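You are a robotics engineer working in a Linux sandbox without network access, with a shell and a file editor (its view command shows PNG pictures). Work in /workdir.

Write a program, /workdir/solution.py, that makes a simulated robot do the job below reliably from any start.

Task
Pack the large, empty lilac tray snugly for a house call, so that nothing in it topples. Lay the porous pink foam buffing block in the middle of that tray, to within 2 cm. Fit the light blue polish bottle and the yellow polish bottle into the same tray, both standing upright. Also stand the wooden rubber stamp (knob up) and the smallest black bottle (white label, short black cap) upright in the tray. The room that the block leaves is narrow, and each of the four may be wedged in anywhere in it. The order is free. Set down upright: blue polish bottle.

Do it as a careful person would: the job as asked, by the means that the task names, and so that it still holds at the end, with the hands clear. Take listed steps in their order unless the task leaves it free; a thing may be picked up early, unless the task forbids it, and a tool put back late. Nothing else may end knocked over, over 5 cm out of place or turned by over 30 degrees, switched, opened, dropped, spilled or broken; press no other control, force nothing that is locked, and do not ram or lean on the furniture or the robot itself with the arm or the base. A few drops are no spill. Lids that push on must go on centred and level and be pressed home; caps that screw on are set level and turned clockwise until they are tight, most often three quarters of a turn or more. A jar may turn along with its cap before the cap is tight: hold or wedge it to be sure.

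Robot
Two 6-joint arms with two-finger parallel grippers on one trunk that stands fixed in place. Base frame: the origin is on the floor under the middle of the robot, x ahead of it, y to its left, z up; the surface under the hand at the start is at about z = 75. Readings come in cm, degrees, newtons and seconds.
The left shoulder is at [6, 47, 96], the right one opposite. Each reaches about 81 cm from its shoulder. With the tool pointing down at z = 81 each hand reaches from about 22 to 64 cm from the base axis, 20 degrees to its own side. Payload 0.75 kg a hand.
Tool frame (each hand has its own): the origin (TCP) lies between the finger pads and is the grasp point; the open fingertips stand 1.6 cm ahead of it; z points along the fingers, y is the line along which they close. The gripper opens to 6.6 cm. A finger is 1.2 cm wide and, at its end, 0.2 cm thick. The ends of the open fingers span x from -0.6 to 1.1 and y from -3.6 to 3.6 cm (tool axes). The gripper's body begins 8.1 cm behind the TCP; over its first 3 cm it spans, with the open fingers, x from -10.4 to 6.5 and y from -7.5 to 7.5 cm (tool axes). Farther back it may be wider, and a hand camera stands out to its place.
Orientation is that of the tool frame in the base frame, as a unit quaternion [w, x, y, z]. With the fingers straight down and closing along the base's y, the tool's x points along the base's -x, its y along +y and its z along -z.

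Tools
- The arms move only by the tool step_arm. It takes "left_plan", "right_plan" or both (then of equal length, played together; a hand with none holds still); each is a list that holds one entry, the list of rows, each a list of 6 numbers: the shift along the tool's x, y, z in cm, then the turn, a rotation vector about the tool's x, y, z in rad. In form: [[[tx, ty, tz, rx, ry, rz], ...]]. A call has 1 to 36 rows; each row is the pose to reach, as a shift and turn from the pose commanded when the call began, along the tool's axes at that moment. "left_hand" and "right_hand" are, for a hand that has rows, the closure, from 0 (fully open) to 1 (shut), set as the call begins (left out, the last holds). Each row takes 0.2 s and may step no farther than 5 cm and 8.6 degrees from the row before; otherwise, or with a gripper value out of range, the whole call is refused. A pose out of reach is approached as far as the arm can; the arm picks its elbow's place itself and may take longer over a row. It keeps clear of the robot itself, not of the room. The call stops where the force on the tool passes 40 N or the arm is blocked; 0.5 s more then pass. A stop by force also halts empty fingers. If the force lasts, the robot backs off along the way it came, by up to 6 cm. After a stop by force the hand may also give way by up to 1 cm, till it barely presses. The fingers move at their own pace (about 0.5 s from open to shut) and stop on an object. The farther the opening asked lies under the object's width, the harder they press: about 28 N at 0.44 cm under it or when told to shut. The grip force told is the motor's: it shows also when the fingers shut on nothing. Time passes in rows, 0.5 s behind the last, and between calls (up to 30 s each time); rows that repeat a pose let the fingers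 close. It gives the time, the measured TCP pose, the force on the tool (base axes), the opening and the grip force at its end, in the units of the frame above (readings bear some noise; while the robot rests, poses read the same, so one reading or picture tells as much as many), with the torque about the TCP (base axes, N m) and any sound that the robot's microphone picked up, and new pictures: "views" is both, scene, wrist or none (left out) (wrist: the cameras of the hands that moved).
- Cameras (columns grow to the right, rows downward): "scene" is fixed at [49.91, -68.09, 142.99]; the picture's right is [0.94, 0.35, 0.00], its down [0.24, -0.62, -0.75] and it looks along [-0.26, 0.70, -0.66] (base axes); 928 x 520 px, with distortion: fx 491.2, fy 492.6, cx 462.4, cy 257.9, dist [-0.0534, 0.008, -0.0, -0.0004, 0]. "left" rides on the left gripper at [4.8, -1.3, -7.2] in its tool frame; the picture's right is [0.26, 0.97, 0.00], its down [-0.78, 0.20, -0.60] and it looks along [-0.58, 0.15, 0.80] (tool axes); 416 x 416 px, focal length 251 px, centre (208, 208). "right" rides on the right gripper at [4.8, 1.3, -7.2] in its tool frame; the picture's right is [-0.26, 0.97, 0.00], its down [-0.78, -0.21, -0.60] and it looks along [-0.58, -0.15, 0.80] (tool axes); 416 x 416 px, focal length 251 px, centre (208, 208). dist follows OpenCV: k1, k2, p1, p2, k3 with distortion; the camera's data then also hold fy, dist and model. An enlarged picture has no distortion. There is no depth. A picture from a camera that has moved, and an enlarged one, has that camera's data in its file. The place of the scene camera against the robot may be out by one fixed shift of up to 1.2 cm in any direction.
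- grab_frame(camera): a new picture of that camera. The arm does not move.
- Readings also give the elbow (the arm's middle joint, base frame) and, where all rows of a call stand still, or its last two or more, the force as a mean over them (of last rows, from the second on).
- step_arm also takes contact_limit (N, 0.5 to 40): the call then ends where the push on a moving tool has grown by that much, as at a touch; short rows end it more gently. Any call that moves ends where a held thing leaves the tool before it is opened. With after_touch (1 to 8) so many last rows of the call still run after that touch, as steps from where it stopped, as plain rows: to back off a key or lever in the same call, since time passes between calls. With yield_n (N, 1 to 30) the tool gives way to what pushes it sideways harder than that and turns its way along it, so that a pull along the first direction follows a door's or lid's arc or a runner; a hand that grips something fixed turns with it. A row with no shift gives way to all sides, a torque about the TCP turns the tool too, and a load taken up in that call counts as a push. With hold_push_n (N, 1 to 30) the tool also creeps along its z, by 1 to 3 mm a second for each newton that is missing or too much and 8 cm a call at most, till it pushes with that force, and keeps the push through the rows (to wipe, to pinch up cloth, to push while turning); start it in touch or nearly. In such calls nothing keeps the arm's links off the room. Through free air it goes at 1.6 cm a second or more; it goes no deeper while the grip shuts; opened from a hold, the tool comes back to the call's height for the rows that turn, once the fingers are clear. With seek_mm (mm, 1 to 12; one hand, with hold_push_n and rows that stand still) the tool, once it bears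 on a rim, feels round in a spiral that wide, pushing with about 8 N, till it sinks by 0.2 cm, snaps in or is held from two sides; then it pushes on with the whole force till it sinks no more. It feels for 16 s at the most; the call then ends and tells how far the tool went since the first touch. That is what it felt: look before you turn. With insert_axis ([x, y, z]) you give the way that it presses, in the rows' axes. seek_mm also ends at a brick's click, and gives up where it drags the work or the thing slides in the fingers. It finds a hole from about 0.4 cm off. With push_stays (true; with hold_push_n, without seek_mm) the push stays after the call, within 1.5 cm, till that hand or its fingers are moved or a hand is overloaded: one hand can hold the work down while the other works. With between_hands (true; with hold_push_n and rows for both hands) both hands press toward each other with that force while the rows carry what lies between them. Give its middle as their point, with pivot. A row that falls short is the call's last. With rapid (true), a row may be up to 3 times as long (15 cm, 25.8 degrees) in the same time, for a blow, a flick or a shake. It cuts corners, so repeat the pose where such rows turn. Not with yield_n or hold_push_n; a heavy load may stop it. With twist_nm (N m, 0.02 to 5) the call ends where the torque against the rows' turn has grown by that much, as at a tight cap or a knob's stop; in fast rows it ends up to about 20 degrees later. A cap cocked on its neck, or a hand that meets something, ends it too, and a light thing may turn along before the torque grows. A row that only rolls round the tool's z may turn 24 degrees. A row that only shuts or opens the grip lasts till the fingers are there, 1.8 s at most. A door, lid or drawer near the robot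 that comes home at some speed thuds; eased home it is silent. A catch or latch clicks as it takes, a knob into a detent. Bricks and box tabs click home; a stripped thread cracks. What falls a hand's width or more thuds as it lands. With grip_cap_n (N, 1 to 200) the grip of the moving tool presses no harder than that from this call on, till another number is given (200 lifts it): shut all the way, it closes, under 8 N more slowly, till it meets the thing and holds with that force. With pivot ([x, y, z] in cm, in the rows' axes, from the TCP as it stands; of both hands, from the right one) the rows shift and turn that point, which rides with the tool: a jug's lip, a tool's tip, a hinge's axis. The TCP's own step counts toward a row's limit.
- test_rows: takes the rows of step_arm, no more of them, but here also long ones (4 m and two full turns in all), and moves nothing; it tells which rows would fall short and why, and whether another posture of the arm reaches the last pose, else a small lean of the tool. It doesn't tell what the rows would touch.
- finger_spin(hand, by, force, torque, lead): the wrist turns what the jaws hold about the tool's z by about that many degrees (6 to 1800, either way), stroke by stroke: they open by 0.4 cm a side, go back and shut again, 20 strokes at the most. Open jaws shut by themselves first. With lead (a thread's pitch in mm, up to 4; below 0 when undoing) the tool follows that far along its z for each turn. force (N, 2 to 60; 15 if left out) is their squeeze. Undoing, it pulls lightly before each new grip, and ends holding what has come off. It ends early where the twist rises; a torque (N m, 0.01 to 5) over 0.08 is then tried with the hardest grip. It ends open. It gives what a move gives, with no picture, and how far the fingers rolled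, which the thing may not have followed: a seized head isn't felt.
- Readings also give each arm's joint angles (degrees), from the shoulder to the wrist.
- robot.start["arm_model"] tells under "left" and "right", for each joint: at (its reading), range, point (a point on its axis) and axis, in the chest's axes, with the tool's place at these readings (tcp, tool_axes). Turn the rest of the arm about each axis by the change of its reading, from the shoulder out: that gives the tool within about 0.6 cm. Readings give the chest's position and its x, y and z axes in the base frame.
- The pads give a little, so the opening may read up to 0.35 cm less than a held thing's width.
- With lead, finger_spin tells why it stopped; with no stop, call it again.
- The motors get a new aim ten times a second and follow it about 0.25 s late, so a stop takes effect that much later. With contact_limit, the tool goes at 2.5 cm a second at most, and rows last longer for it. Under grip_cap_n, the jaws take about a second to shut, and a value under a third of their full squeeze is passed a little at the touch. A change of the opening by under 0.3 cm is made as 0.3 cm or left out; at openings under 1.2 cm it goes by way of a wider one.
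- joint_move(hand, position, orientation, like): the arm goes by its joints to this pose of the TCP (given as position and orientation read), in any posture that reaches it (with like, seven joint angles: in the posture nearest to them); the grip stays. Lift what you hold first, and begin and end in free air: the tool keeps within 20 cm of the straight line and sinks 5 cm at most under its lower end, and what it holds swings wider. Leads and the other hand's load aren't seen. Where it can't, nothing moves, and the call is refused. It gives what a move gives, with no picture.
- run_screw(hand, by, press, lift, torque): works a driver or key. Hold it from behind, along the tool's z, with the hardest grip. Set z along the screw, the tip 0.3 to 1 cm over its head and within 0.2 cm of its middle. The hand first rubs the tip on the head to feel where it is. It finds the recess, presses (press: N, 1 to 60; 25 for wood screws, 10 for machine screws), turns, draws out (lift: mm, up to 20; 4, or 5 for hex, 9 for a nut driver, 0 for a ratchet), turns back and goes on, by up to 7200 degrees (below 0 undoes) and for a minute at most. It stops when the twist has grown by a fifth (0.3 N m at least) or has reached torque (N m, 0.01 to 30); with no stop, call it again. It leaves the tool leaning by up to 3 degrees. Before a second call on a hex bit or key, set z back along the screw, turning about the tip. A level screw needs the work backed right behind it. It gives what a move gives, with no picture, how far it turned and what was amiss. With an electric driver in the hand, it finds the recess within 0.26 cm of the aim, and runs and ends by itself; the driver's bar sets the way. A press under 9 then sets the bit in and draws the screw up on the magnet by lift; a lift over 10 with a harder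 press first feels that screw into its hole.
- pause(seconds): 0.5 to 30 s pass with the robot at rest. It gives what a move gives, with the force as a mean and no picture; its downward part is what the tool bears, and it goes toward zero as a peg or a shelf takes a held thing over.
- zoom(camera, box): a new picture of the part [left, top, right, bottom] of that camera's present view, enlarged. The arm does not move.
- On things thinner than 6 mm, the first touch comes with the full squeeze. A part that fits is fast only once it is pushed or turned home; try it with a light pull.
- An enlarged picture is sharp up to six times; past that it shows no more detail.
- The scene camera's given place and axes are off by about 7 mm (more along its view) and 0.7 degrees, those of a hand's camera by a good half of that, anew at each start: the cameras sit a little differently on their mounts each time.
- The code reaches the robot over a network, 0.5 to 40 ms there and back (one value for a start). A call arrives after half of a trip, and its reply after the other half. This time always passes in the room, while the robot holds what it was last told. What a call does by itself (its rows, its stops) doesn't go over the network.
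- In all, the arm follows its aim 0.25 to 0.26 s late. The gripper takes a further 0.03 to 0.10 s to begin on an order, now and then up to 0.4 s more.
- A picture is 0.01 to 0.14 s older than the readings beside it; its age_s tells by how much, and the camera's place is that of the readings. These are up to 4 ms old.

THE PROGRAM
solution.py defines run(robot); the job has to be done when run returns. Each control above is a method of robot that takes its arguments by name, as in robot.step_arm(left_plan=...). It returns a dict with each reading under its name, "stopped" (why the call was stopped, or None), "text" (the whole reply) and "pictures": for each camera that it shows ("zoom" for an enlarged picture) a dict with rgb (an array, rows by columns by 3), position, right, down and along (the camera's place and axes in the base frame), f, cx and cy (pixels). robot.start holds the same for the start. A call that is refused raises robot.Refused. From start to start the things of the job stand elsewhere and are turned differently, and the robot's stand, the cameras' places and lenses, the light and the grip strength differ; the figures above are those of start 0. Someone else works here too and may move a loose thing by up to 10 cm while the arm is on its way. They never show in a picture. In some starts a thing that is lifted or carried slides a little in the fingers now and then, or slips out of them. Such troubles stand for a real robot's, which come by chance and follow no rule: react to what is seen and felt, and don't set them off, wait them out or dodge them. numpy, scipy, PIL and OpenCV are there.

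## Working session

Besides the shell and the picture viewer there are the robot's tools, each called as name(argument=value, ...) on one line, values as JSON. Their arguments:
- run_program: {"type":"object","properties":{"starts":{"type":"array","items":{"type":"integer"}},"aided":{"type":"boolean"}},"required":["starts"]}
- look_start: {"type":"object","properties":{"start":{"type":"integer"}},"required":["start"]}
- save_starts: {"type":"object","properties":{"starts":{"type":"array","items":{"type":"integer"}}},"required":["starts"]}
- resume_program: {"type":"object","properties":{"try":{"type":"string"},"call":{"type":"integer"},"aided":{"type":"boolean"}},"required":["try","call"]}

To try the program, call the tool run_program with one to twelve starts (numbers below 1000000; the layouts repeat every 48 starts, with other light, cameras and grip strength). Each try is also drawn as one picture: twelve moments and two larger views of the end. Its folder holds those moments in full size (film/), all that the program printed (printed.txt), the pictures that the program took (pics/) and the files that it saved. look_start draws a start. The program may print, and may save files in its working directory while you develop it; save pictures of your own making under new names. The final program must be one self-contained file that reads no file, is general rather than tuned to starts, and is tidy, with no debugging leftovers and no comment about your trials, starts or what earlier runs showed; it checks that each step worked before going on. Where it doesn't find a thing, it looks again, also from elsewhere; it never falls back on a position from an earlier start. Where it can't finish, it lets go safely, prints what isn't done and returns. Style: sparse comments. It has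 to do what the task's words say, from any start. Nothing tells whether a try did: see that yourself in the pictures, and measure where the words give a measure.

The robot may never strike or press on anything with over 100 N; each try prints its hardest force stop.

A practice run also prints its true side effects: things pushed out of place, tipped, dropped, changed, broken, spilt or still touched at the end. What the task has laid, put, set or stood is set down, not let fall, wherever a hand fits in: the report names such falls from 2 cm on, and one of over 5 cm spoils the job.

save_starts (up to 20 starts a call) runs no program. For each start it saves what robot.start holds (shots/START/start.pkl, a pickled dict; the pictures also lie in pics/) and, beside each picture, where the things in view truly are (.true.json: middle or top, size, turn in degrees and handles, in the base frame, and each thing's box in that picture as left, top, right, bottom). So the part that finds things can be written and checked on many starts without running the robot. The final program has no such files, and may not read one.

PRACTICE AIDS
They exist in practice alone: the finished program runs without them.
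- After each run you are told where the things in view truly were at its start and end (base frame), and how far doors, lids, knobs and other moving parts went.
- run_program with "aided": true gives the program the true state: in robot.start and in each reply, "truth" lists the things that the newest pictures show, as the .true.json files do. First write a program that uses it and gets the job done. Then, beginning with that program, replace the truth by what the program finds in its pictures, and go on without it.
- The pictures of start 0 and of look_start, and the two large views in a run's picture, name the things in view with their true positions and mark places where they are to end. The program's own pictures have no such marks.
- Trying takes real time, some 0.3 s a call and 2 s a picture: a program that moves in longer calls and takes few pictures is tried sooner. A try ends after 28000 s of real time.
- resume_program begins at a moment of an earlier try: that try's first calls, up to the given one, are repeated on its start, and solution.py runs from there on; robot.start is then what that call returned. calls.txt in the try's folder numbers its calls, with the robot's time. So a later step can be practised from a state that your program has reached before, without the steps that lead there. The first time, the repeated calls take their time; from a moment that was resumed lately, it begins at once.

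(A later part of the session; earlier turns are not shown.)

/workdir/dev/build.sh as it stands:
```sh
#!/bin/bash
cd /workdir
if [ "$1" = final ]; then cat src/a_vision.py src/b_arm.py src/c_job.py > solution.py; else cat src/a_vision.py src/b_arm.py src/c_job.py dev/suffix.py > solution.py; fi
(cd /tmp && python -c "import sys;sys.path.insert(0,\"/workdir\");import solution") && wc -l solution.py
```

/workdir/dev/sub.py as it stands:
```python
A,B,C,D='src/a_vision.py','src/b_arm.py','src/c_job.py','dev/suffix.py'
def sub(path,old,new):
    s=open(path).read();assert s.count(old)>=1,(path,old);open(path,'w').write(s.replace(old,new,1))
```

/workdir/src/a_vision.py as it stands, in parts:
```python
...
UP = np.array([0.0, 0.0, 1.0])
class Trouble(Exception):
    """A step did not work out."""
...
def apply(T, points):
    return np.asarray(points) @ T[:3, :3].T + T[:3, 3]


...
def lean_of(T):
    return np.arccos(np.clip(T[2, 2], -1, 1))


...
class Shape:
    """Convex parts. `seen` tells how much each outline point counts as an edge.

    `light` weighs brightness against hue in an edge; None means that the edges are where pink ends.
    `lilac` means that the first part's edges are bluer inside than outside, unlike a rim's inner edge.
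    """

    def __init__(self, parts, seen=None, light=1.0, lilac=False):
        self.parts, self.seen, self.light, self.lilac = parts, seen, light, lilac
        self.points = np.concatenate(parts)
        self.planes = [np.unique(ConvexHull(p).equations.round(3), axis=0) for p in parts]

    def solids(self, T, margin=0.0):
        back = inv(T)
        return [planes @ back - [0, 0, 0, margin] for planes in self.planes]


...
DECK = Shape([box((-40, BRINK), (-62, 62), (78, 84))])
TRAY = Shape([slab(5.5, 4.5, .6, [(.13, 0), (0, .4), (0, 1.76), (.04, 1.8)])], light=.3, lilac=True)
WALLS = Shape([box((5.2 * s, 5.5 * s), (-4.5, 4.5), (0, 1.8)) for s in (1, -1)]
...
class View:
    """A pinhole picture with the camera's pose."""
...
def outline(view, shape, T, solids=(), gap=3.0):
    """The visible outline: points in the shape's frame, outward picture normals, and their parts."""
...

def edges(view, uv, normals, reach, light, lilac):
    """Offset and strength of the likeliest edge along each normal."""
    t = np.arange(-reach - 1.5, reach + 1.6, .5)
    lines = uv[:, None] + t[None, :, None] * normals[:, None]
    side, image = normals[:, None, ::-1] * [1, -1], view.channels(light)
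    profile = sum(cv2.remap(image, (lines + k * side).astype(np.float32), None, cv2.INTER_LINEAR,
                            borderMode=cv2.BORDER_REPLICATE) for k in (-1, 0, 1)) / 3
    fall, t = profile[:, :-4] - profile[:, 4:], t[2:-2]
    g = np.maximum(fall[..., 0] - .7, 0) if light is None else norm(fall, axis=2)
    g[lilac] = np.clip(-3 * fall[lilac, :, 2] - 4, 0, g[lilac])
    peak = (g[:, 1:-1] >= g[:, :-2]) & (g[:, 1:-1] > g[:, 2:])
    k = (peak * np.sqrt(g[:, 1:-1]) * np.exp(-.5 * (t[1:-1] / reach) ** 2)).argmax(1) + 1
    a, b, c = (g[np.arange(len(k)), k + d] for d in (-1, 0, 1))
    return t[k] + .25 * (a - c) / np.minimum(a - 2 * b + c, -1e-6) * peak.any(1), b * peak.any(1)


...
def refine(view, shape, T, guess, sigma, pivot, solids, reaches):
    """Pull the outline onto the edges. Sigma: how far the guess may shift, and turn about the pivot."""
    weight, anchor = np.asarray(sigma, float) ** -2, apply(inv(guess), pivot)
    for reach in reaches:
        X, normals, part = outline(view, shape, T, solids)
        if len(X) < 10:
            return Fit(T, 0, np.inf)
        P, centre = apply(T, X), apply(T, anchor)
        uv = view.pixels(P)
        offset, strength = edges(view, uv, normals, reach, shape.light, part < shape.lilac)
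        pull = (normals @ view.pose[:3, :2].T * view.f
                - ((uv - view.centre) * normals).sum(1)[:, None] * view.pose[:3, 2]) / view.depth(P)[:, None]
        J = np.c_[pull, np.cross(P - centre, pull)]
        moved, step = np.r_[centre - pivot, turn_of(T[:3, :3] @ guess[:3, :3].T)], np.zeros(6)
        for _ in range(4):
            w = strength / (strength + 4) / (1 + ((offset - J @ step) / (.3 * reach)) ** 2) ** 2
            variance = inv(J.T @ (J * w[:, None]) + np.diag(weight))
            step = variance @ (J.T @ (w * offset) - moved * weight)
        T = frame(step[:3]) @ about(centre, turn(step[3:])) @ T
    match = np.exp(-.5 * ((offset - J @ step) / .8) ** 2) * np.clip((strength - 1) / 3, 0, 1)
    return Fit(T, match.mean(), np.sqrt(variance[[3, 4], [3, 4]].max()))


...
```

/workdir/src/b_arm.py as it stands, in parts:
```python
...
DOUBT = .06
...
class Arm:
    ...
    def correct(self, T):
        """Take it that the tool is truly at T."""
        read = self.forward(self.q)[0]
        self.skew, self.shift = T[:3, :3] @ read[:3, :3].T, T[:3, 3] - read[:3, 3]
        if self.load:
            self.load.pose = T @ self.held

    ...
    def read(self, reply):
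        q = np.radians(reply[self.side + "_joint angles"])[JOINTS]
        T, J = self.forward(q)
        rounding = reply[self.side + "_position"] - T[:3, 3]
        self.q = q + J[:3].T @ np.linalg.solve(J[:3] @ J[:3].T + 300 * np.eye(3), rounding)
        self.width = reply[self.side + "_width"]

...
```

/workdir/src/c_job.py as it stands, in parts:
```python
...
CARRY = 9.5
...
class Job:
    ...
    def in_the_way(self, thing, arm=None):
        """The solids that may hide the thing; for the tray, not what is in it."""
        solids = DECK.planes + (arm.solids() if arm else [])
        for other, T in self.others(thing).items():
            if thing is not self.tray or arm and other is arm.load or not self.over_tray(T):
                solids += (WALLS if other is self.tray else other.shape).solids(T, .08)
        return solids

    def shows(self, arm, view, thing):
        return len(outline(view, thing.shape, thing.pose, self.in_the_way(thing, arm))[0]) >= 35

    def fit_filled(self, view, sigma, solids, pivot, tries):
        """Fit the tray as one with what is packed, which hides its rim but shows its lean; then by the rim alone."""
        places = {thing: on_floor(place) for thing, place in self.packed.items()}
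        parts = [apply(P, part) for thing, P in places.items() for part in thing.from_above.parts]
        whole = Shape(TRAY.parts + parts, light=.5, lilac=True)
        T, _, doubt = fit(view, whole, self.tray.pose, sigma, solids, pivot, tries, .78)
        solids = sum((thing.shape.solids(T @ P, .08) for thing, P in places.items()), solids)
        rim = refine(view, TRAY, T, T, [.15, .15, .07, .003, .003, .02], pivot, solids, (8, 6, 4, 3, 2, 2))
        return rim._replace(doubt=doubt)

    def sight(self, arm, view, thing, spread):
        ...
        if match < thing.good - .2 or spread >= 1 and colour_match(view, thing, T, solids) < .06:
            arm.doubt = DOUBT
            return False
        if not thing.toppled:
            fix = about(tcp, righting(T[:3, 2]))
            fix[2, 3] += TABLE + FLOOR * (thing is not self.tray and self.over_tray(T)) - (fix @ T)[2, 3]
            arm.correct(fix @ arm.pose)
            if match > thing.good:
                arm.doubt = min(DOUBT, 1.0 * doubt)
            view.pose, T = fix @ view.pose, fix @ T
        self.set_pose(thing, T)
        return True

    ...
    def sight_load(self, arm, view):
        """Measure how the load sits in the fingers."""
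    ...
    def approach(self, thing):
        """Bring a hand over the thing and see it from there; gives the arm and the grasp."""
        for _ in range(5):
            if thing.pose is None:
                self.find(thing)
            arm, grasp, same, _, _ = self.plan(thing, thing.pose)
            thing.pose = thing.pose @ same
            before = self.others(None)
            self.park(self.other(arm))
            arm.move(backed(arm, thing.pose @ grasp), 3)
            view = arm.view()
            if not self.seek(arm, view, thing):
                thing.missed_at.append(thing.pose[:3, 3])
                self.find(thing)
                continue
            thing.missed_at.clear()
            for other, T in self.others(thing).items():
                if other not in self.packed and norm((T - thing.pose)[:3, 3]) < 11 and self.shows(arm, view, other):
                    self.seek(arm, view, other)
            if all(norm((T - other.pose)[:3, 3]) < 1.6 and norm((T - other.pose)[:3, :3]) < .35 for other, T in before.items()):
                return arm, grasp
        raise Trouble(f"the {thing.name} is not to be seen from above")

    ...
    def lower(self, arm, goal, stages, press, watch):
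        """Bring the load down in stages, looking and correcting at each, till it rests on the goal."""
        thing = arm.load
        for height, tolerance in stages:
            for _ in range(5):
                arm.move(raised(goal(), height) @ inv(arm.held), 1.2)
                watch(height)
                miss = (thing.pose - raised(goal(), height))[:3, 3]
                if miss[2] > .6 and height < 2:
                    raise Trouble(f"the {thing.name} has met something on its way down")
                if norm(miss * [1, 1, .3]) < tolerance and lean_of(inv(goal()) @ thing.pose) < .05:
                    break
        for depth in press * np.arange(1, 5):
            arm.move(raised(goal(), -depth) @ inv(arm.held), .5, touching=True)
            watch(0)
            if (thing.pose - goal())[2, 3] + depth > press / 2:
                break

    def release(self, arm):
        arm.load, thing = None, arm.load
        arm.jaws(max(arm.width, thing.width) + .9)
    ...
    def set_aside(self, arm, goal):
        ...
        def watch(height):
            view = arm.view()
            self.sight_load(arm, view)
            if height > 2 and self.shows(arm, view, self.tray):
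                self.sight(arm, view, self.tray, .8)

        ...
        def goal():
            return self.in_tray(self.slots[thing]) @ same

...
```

View /tmp/a.png

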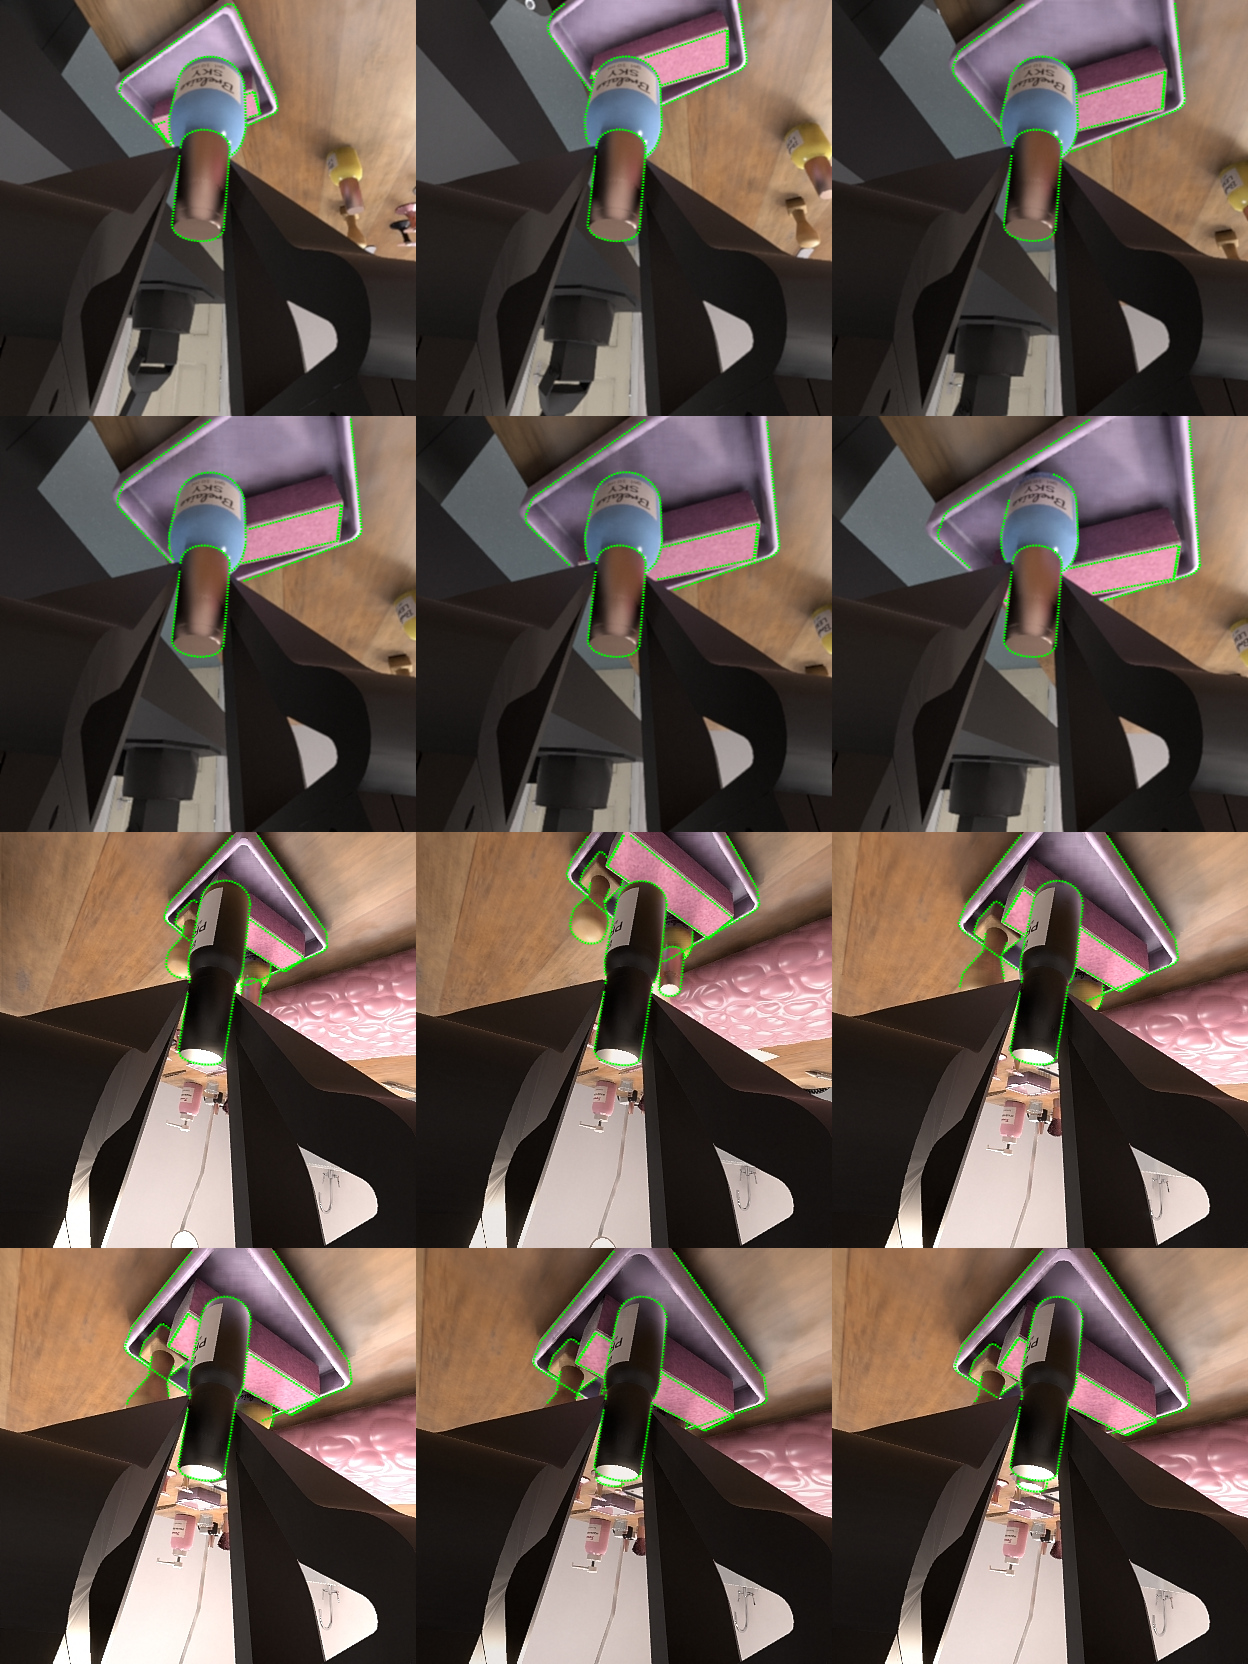

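```bash
cd /workdir; export OMP_NUM_THREADS=1; cat > /tmp/e.py <<'EOF'
exec(open('dev/sub.py').read())
sub(A,'''    g[lilac] = np.clip(-3 * fall[lilac, :, 2] - 4, 0, g[lilac])
''','')
sub(A,'''    g = np.maximum(fall[..., 0] - .7, 0) if''','''    fall[lit, :, 0] = np.maximum(fall[lit, :, 0], 0)
    g = np.maximum(fall[..., 0] - .7, 0) if''')
sub(A,'reach, light, lilac):','reach, light, lit):')
sub(A,'part < shape.lilac)','(part == 0) & (X[:, 2] > shape.rim))')
sub(A,'''    `lilac` means that the first part's edges are bluer inside than outside, unlike a rim's inner edge.
''','''    Above the height `rim`, a darker inside makes no edge of the first part: that is how a rim's inner edge looks.
''')
sub(A,'light=1.0, lilac=False):','light=1.0, rim=np.inf):')
sub(A,'self.light, self.lilac = parts, seen, light, lilac','self.light, self.rim = parts, seen, light, rim')
sub(A,'light=.3, lilac=True)','light=.3, rim=1.7)')
sub(C,'light=.5, lilac=True)','light=.5, rim=TRAY.rim)')
EOF
python3 /tmp/e.py; python3 dev/replay.py 018 6;  SUB='[("rim=1.7","rim=9")]' python3 dev/replay.py 018 6; SUB='[("1.0 * doubt","1.5 * doubt")]' python3 dev/replay.py 018 6
```

```text
100 unseen 0 xy z lean packed: rms [0.15 0.09 1.28 0.11] p90 [0.21 0.15 2.2  0.16] max [0.72 0.27 3.75 0.42]
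buf too near: median 0.07 sd 0.09; blu too near: median 0.05 sd 0.06; yel too near: median 0.06 sd 0.11; sta too near: median -0.04 sd 0.05; bla too near: median 0.03 sd 0.16; 
   018_start28 203 bla True [0.72 0.06 0.57 0.42]
   018_start24 282 bla True [0.04 0.08 3.75 0.09]
   018_start11 40 buf True [0.32 0.16 1.46 0.  ]
   018_start25 123 yel True [0.28 0.12 3.08 0.22]
   018_start11 183 bla True [0.09 0.06 2.95 0.16]
   018_start26 70 blu True [0.23 0.06 1.04 0.09]
100 unseen 0 xy z lean packed: rms [0.13 0.09 1.31 0.1 ] p90 [0.2  0.15 2.2  0.14] max [0.33 0.28 3.75 0.29]
buf too near: median 0.07 sd 0.09; blu too near: median 0.02 sd 0.06; yel too near: median 0.06 sd 0.11; sta too near: median -0.05 sd 0.06; bla too near: median 0.03 sd 0.12; 
   018_start24 282 bla True [0.04 0.08 3.75 0.09]
   018_start29 134 sta True [0.33 0.13 2.13 0.29]
   018_start11 40 buf True [0.32 0.16 1.46 0.  ]
   018_start25 123 yel True [0.29 0.12 3.1  0.22]
   018_start11 183 bla True [0.09 0.06 2.95 0.16]
   018_start28 104 yel True [0.2  0.23 2.27 0.16]
100 unseen 0 xy z lean packed: rms [0.15 0.09 1.22 0.11] p90 [0.19 0.15 2.03 0.14] max [0.69 0.26 3.76 0.39]
buf too near: median 0.07 sd 0.11; blu too near: median 0.02 sd 0.06; yel too near: median 0.07 sd 0.10; sta too near: median -0.06 sd 0.05; bla too near: median 0.03 sd 0.16; 
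   018_start28 203 bla True [0.69 0.06 0.97 0.39]
   018_start11 40 buf True [0.39 0.16 1.67 0.  ]
   018_start24 282 bla True [0.04 0.08 3.76 0.09]
   018_start11 175 bla True [0.05 0.12 2.81 0.09]
   018_start25 123 yel True [0.22 0.08 2.23 0.21]
   018_start28 166 sta True [0.14 0.1  2.22 0.14]
```

```bash
cd /workdir; export OMP_NUM_THREADS=1; ls runs | cut -c1-3 | uniq -c | tail -8; B=014,015,017,018; python3 dev/replay.py $B 7;  SUB='[("rim=1.7","rim=9")]' python3 dev/replay.py $B 7
```

```text
      6 011
      6 012
      8 013
      8 014
      6 015
      4 016
      5 017
      8 018
253 unseen 0 xy z lean packed: rms [0.18 0.1  1.07 0.1 ] p90 [0.21 0.17 1.72 0.13] max [0.85 0.3  3.75 0.42]
buf too near: median 0.08 sd 0.18; blu too near: median 0.06 sd 0.08; yel too near: median 0.02 sd 0.11; sta too near: median -0.09 sd 0.07; bla too near: median 0.04 sd 0.15; 
   017_start110044 42 buf True [0.85 0.01 0.95 0.  ]
   018_start28 203 bla True [0.72 0.06 0.57 0.42]
   017_start120029 84 blu True [0.45 0.04 3.7  0.2 ]
   018_start24 282 bla True [0.04 0.08 3.75 0.09]
   018_start11 40 buf True [0.32 0.16 1.46 0.  ]
   015_start23 34 buf True [0.32 0.19 0.3  0.  ]
   018_start25 123 yel True [0.28 0.12 3.08 0.22]
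254 unseen 1 xy z lean packed: rms [0.18 0.11 1.16 0.1 ] p90 [0.22 0.19 1.91 0.14] max [0.87 0.44 3.8  0.29]
buf too near: median 0.08 sd 0.18; blu too near: median 0.06 sd 0.14; yel too near: median 0.02 sd 0.11; sta too near: median -0.09 sd 0.07; bla too near: median 0.04 sd 0.17; 
   017_start120029 61 blu False [0.15 0.11 1.09 0.08]
   017_start110044 42 buf True [0.87 0.01 0.94 0.  ]
   015_start18 118 blu True [0.73 0.35 1.76 0.25]
   015_start23 186 bla True [0.5  0.39 3.01 0.2 ]
   018_start24 282 bla True [0.04 0.08 3.75 0.09]
   018_start29 134 sta True [0.33 0.13 2.13 0.29]
   018_start11 40 buf True [0.32 0.16 1.46 0.  ]
```

```bash
cd /workdir; export OMP_NUM_THREADS=1; SHOW=30,46 python3 dev/replay.py 017_start110044 6; cp /tmp/a.png /tmp/b.png; SHOW=190,204 python3 dev/replay.py 018_start28 6; python3 -c "
import cv2,numpy as np
a,b=cv2.imread('/tmp/b.png'),cv2.imread('/tmp/a.png');cv2.imwrite('/tmp/a.png',np.vstack([a,b]))"; grep "packed " runs/018_start28/trace.txt | grep slot | sed -n 7,10p
```

```text
32 z 10.2 e [-0.8  -0.03 -0.05] lean 1.7 1 skew [ 5.15 -2.86 -0.02] held [-0.37 -0.   -0.93] 0.046
34 z 9.5 e [-0.83 -0.21 -0.03] lean 1.0 4 skew [ 6.12 -2.13 -0.08] held [-0.37  0.   -0.93] 0.02
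36 z 4.8 e [-0.88 -0.12 -0.03] lean 4.4 5 skew [ 3.39 -1.2  -0.08] held [-0.37 -0.   -0.93] 0.017
38 z 3.3 e [-0.81 -0.09  0.01] lean 4.8 4 skew [ 2.74 -1.   -0.08] held [-0.37 -0.   -0.93] 0.015
40 z 3.2 e [-0.84 -0.06  0.02] lean 0.9 2 skew [ 2.58 -0.98 -0.07] held [-0.37 -0.   -0.93] 0.015
42 z 3.3 e [-0.84 -0.14 -0.01] lean 1.1 2 skew [ 2.67 -0.98 -0.08] held [-0.37 -0.   -0.93] 0.013
44 z 2.5 e [-0.82 -0.07 -0.02] lean 1.0 2 skew [ 2.69 -0.97 -0.08] held [-0.37 -0.   -0.93] 0.012
46 z 1.2 e [-0.59 -0.06 -0.02] lean 7.4 8 skew [ 2.74 -0.97 -0.08] held [-0.25 -0.   -0.97] 0.012
193 z 9.5 e [ 0.22  0.2  -0.04] lean 1.3 1 skew [-1.79 -2.1   0.03] held [-0.21 -0.   -0.98] 0.006
195 z 9.5 e [0.61 0.22 0.23] lean 1.8 1 skew [-3.51 -1.65  0.06] held [-0.21 -0.   -0.98] 0.004
197 z 4.8 e [0.55 0.18 0.12] lean 0.4 1 skew [-3.46 -1.76  0.06] held [-0.22 -0.   -0.98] 0.004
199 z 4.5 e [0.49 0.17 0.14] lean 0.6 2 skew [-3.34 -1.77  0.06] held [-0.22 -0.   -0.98] 0.004
201 z 3.3 e [0.52 0.15 0.1 ] lean 1.7 3 skew [-3.21 -1.87  0.05] held [-0.22 -0.   -0.98] 0.004
203 z 2.2 e [0.7  0.17 0.06] lean 2.6 2 skew [-2.27 -2.25  0.03] held [-0.22 -0.   -0.98] 0.003
[143   208s]    packed buffing block [ 0.   -0.97  0.21] slot [-0.1  -1.02  0.21] true [-0.01 -1.04  0.21  0.   75.4 ]
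[143   208s]    packed blue bottle [ 0.05  2.25 -2.36] slot [ 0.23  2.29 -0.  ] true [ 0.09  2.21 -0.21  0.   75.4 ]
[143   208s]    packed yellow bottle [-3.12  1.62 -0.26] slot [-3.28  1.66  0.  ] true [-3.06  1.62  0.59  0.   75.4 ]
[179   272s]    packed buffing block [ 0.16 -1.14  0.21] slot [-0.1  -1.02  0.21] true [-0.11 -1.07  0.21  0.   75.4 ]
```

View /tmp/a.png

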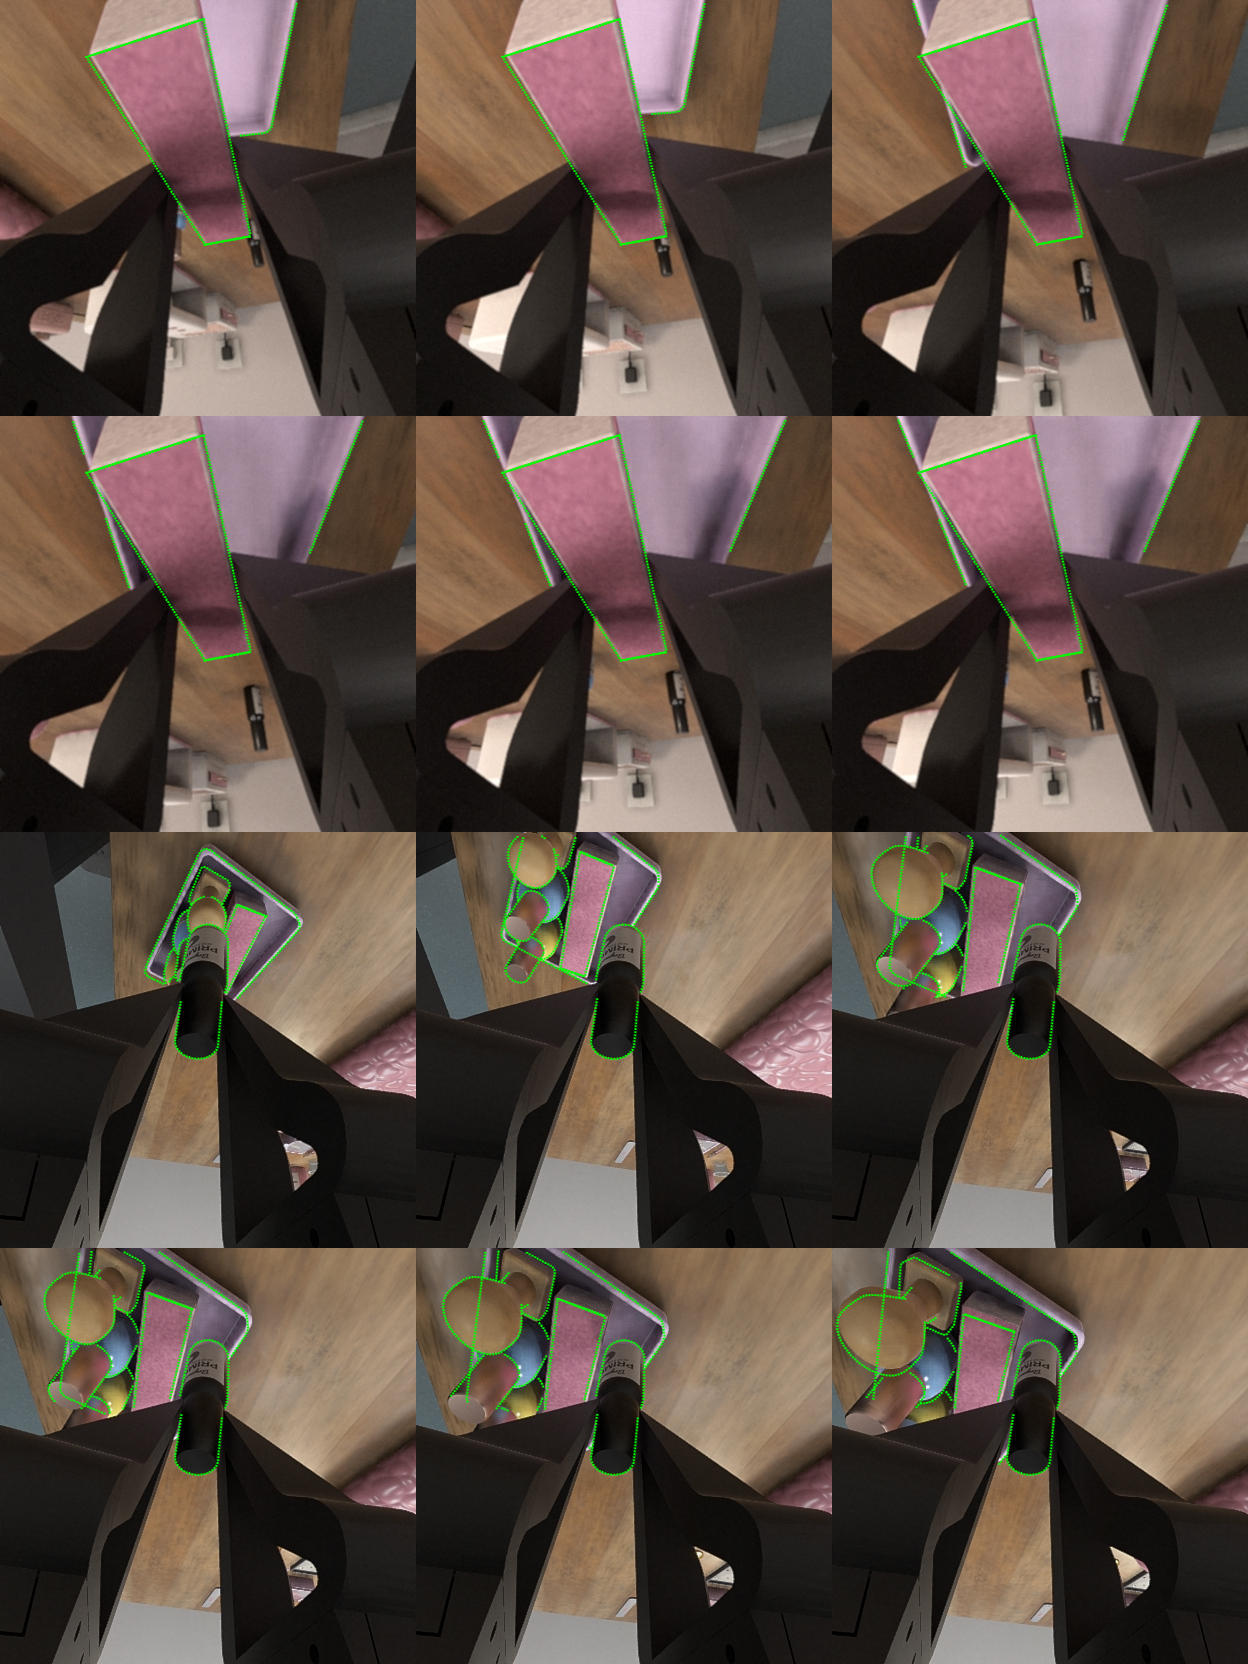

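```bash
cd /workdir; export OMP_NUM_THREADS=1; cat > /tmp/e.py <<'EOF'
exec(open('dev/sub.py').read())
sub(C,'min(DOUBT, 1.0 * doubt)','min(DOUBT, 1.3 * doubt)')
sub(C,'''    def shows(self, arm, view, thing):
        return len(outline(view, thing.shape, thing.pose, self.in_the_way(thing, arm))[0]) >= 35
''','''    def shows(self, arm, view, thing, points=35):
        return len(outline(view, thing.shape, thing.pose, self.in_the_way(thing, arm))[0]) >= points
''')
sub(C,'if height > 2 and self.shows(arm, view, self.tray):','if height > 2 and self.shows(arm, view, self.tray, 100):')
sub(C,'''            view = arm.view()
            self.sight_load(arm, view)
            if height == CARRY:
''','''            view = arm.view()
            if not self.sight_load(arm, view):
                raise Trouble(f"the {thing.name} is not to be made out in the fingers")
            if height == CARRY:
''')
sub(C,'''            if (thing.pose - goal())[2, 3] + depth > press / 2:
                break
''','''            if (thing.pose - goal())[2, 3] + depth > press / 2:
                break
        if lean_of(inv(goal()) @ thing.pose) > .25:
            raise Trouble(f"the {thing.name} has tilted in the fingers")
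''')
EOF
python3 /tmp/e.py; cat > dev/swingtest.py <<'EOF'
import pickle,sys,cv2,time,numpy as np
exec(''.join(open(f'src/{n}.py').read() for n in('a_vision','b_arm','c_job')))
np.set_printoptions(precision=2,suppress=True,linewidth=200)
class R:start=pickle.load(open('shots/24/start.pkl','rb'))
L=pickle.load(open('runs/018_start24/log.pkl','rb'));job=Job(R);arm=job.arms[0];th=job.items[4]
for c in(186,188,190):
    l=next(l for l in L if l['kind']=='view' and l['call']==c);f=next(f for f in L if f['kind']=='fit' and f['call']==c)
    arm.read([s for s in L if s['kind']=='step' and s['call']<c][-1]['r']);arm.mount,arm.held,arm.load=f['pose'],f['guess'],th;arm.correct(l['pose']@inv(arm.mount))
    view=View(dict(rgb=cv2.imdecode(l['png'],1)[...,::-1].copy(),f=l['f'],cx=l['centre'][0]+.5,cy=l['centre'][1]+.5),l['pose']);t=time.time()
    print(c,job.sight_load(arm,view),np.degrees(lean_of(th.pose)),apply(th.pose,UP*2.45),l['truth'][th.name]['centre'],l['truth'][th.name]['tilt'],time.time()-t)
EOF
python3 dev/swingtest.py; python3 dev/dettest.py 2>&1 | tail -5
```

```text
186 False 0.26340518527424917 [38.47 -0.41 81.52] [40.4, -2.1, 81.2] 43 1.615469217300415
188 True 41.17468849675829 [39.44 -2.26 79.32] [40.4, -2.2, 78.7] 43 1.5805516242980957
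190 True 42.56976071135272 [39.64 -2.52 78.08] [40.6, -2.5, 77.4] 45 1.5914115905761719
27 |0.91  0.4  |0.87  0.3  |0.91  0.6  |0.92  0.2  |0.68  0.1  |0.85  0.8  8.0
28 |0.87  0.6  |0.83  0.4  |0.79  1.1  |0.84  0.6  |0.77  1.0  |0.90  1.2  8.7
29 |0.82  0.3  |0.76  0.2  |0.95  0.6  |0.94  0.1  |0.65  0.5  |0.73  0.8  10.6
30 |0.94  0.7  |0.84  0.6  |0.86  1.1  |0.88  0.8  |0.59  1.0  |0.92  1.2  10.1
31 |0.95  0.5  |0.86  0.2  |0.83  0.7  |0.80  0.2  |0.79  0.6  |0.58  0.7  10.0
```

```bash
cd /workdir; dev/build.sh; python3 -c "
for m,w,l in((2,1,3),(2,3,7),(2,0,12),(3,2,17),(3,4,22),(3,0,5),(3,3,9),(1,4,14)):
    n=m*100000+w*10000;print(n+(l-n)%48,end=',')"
```

```text
1501 solution.py
210003,230023,200028,320033,340006,300005,330009,140030,
```

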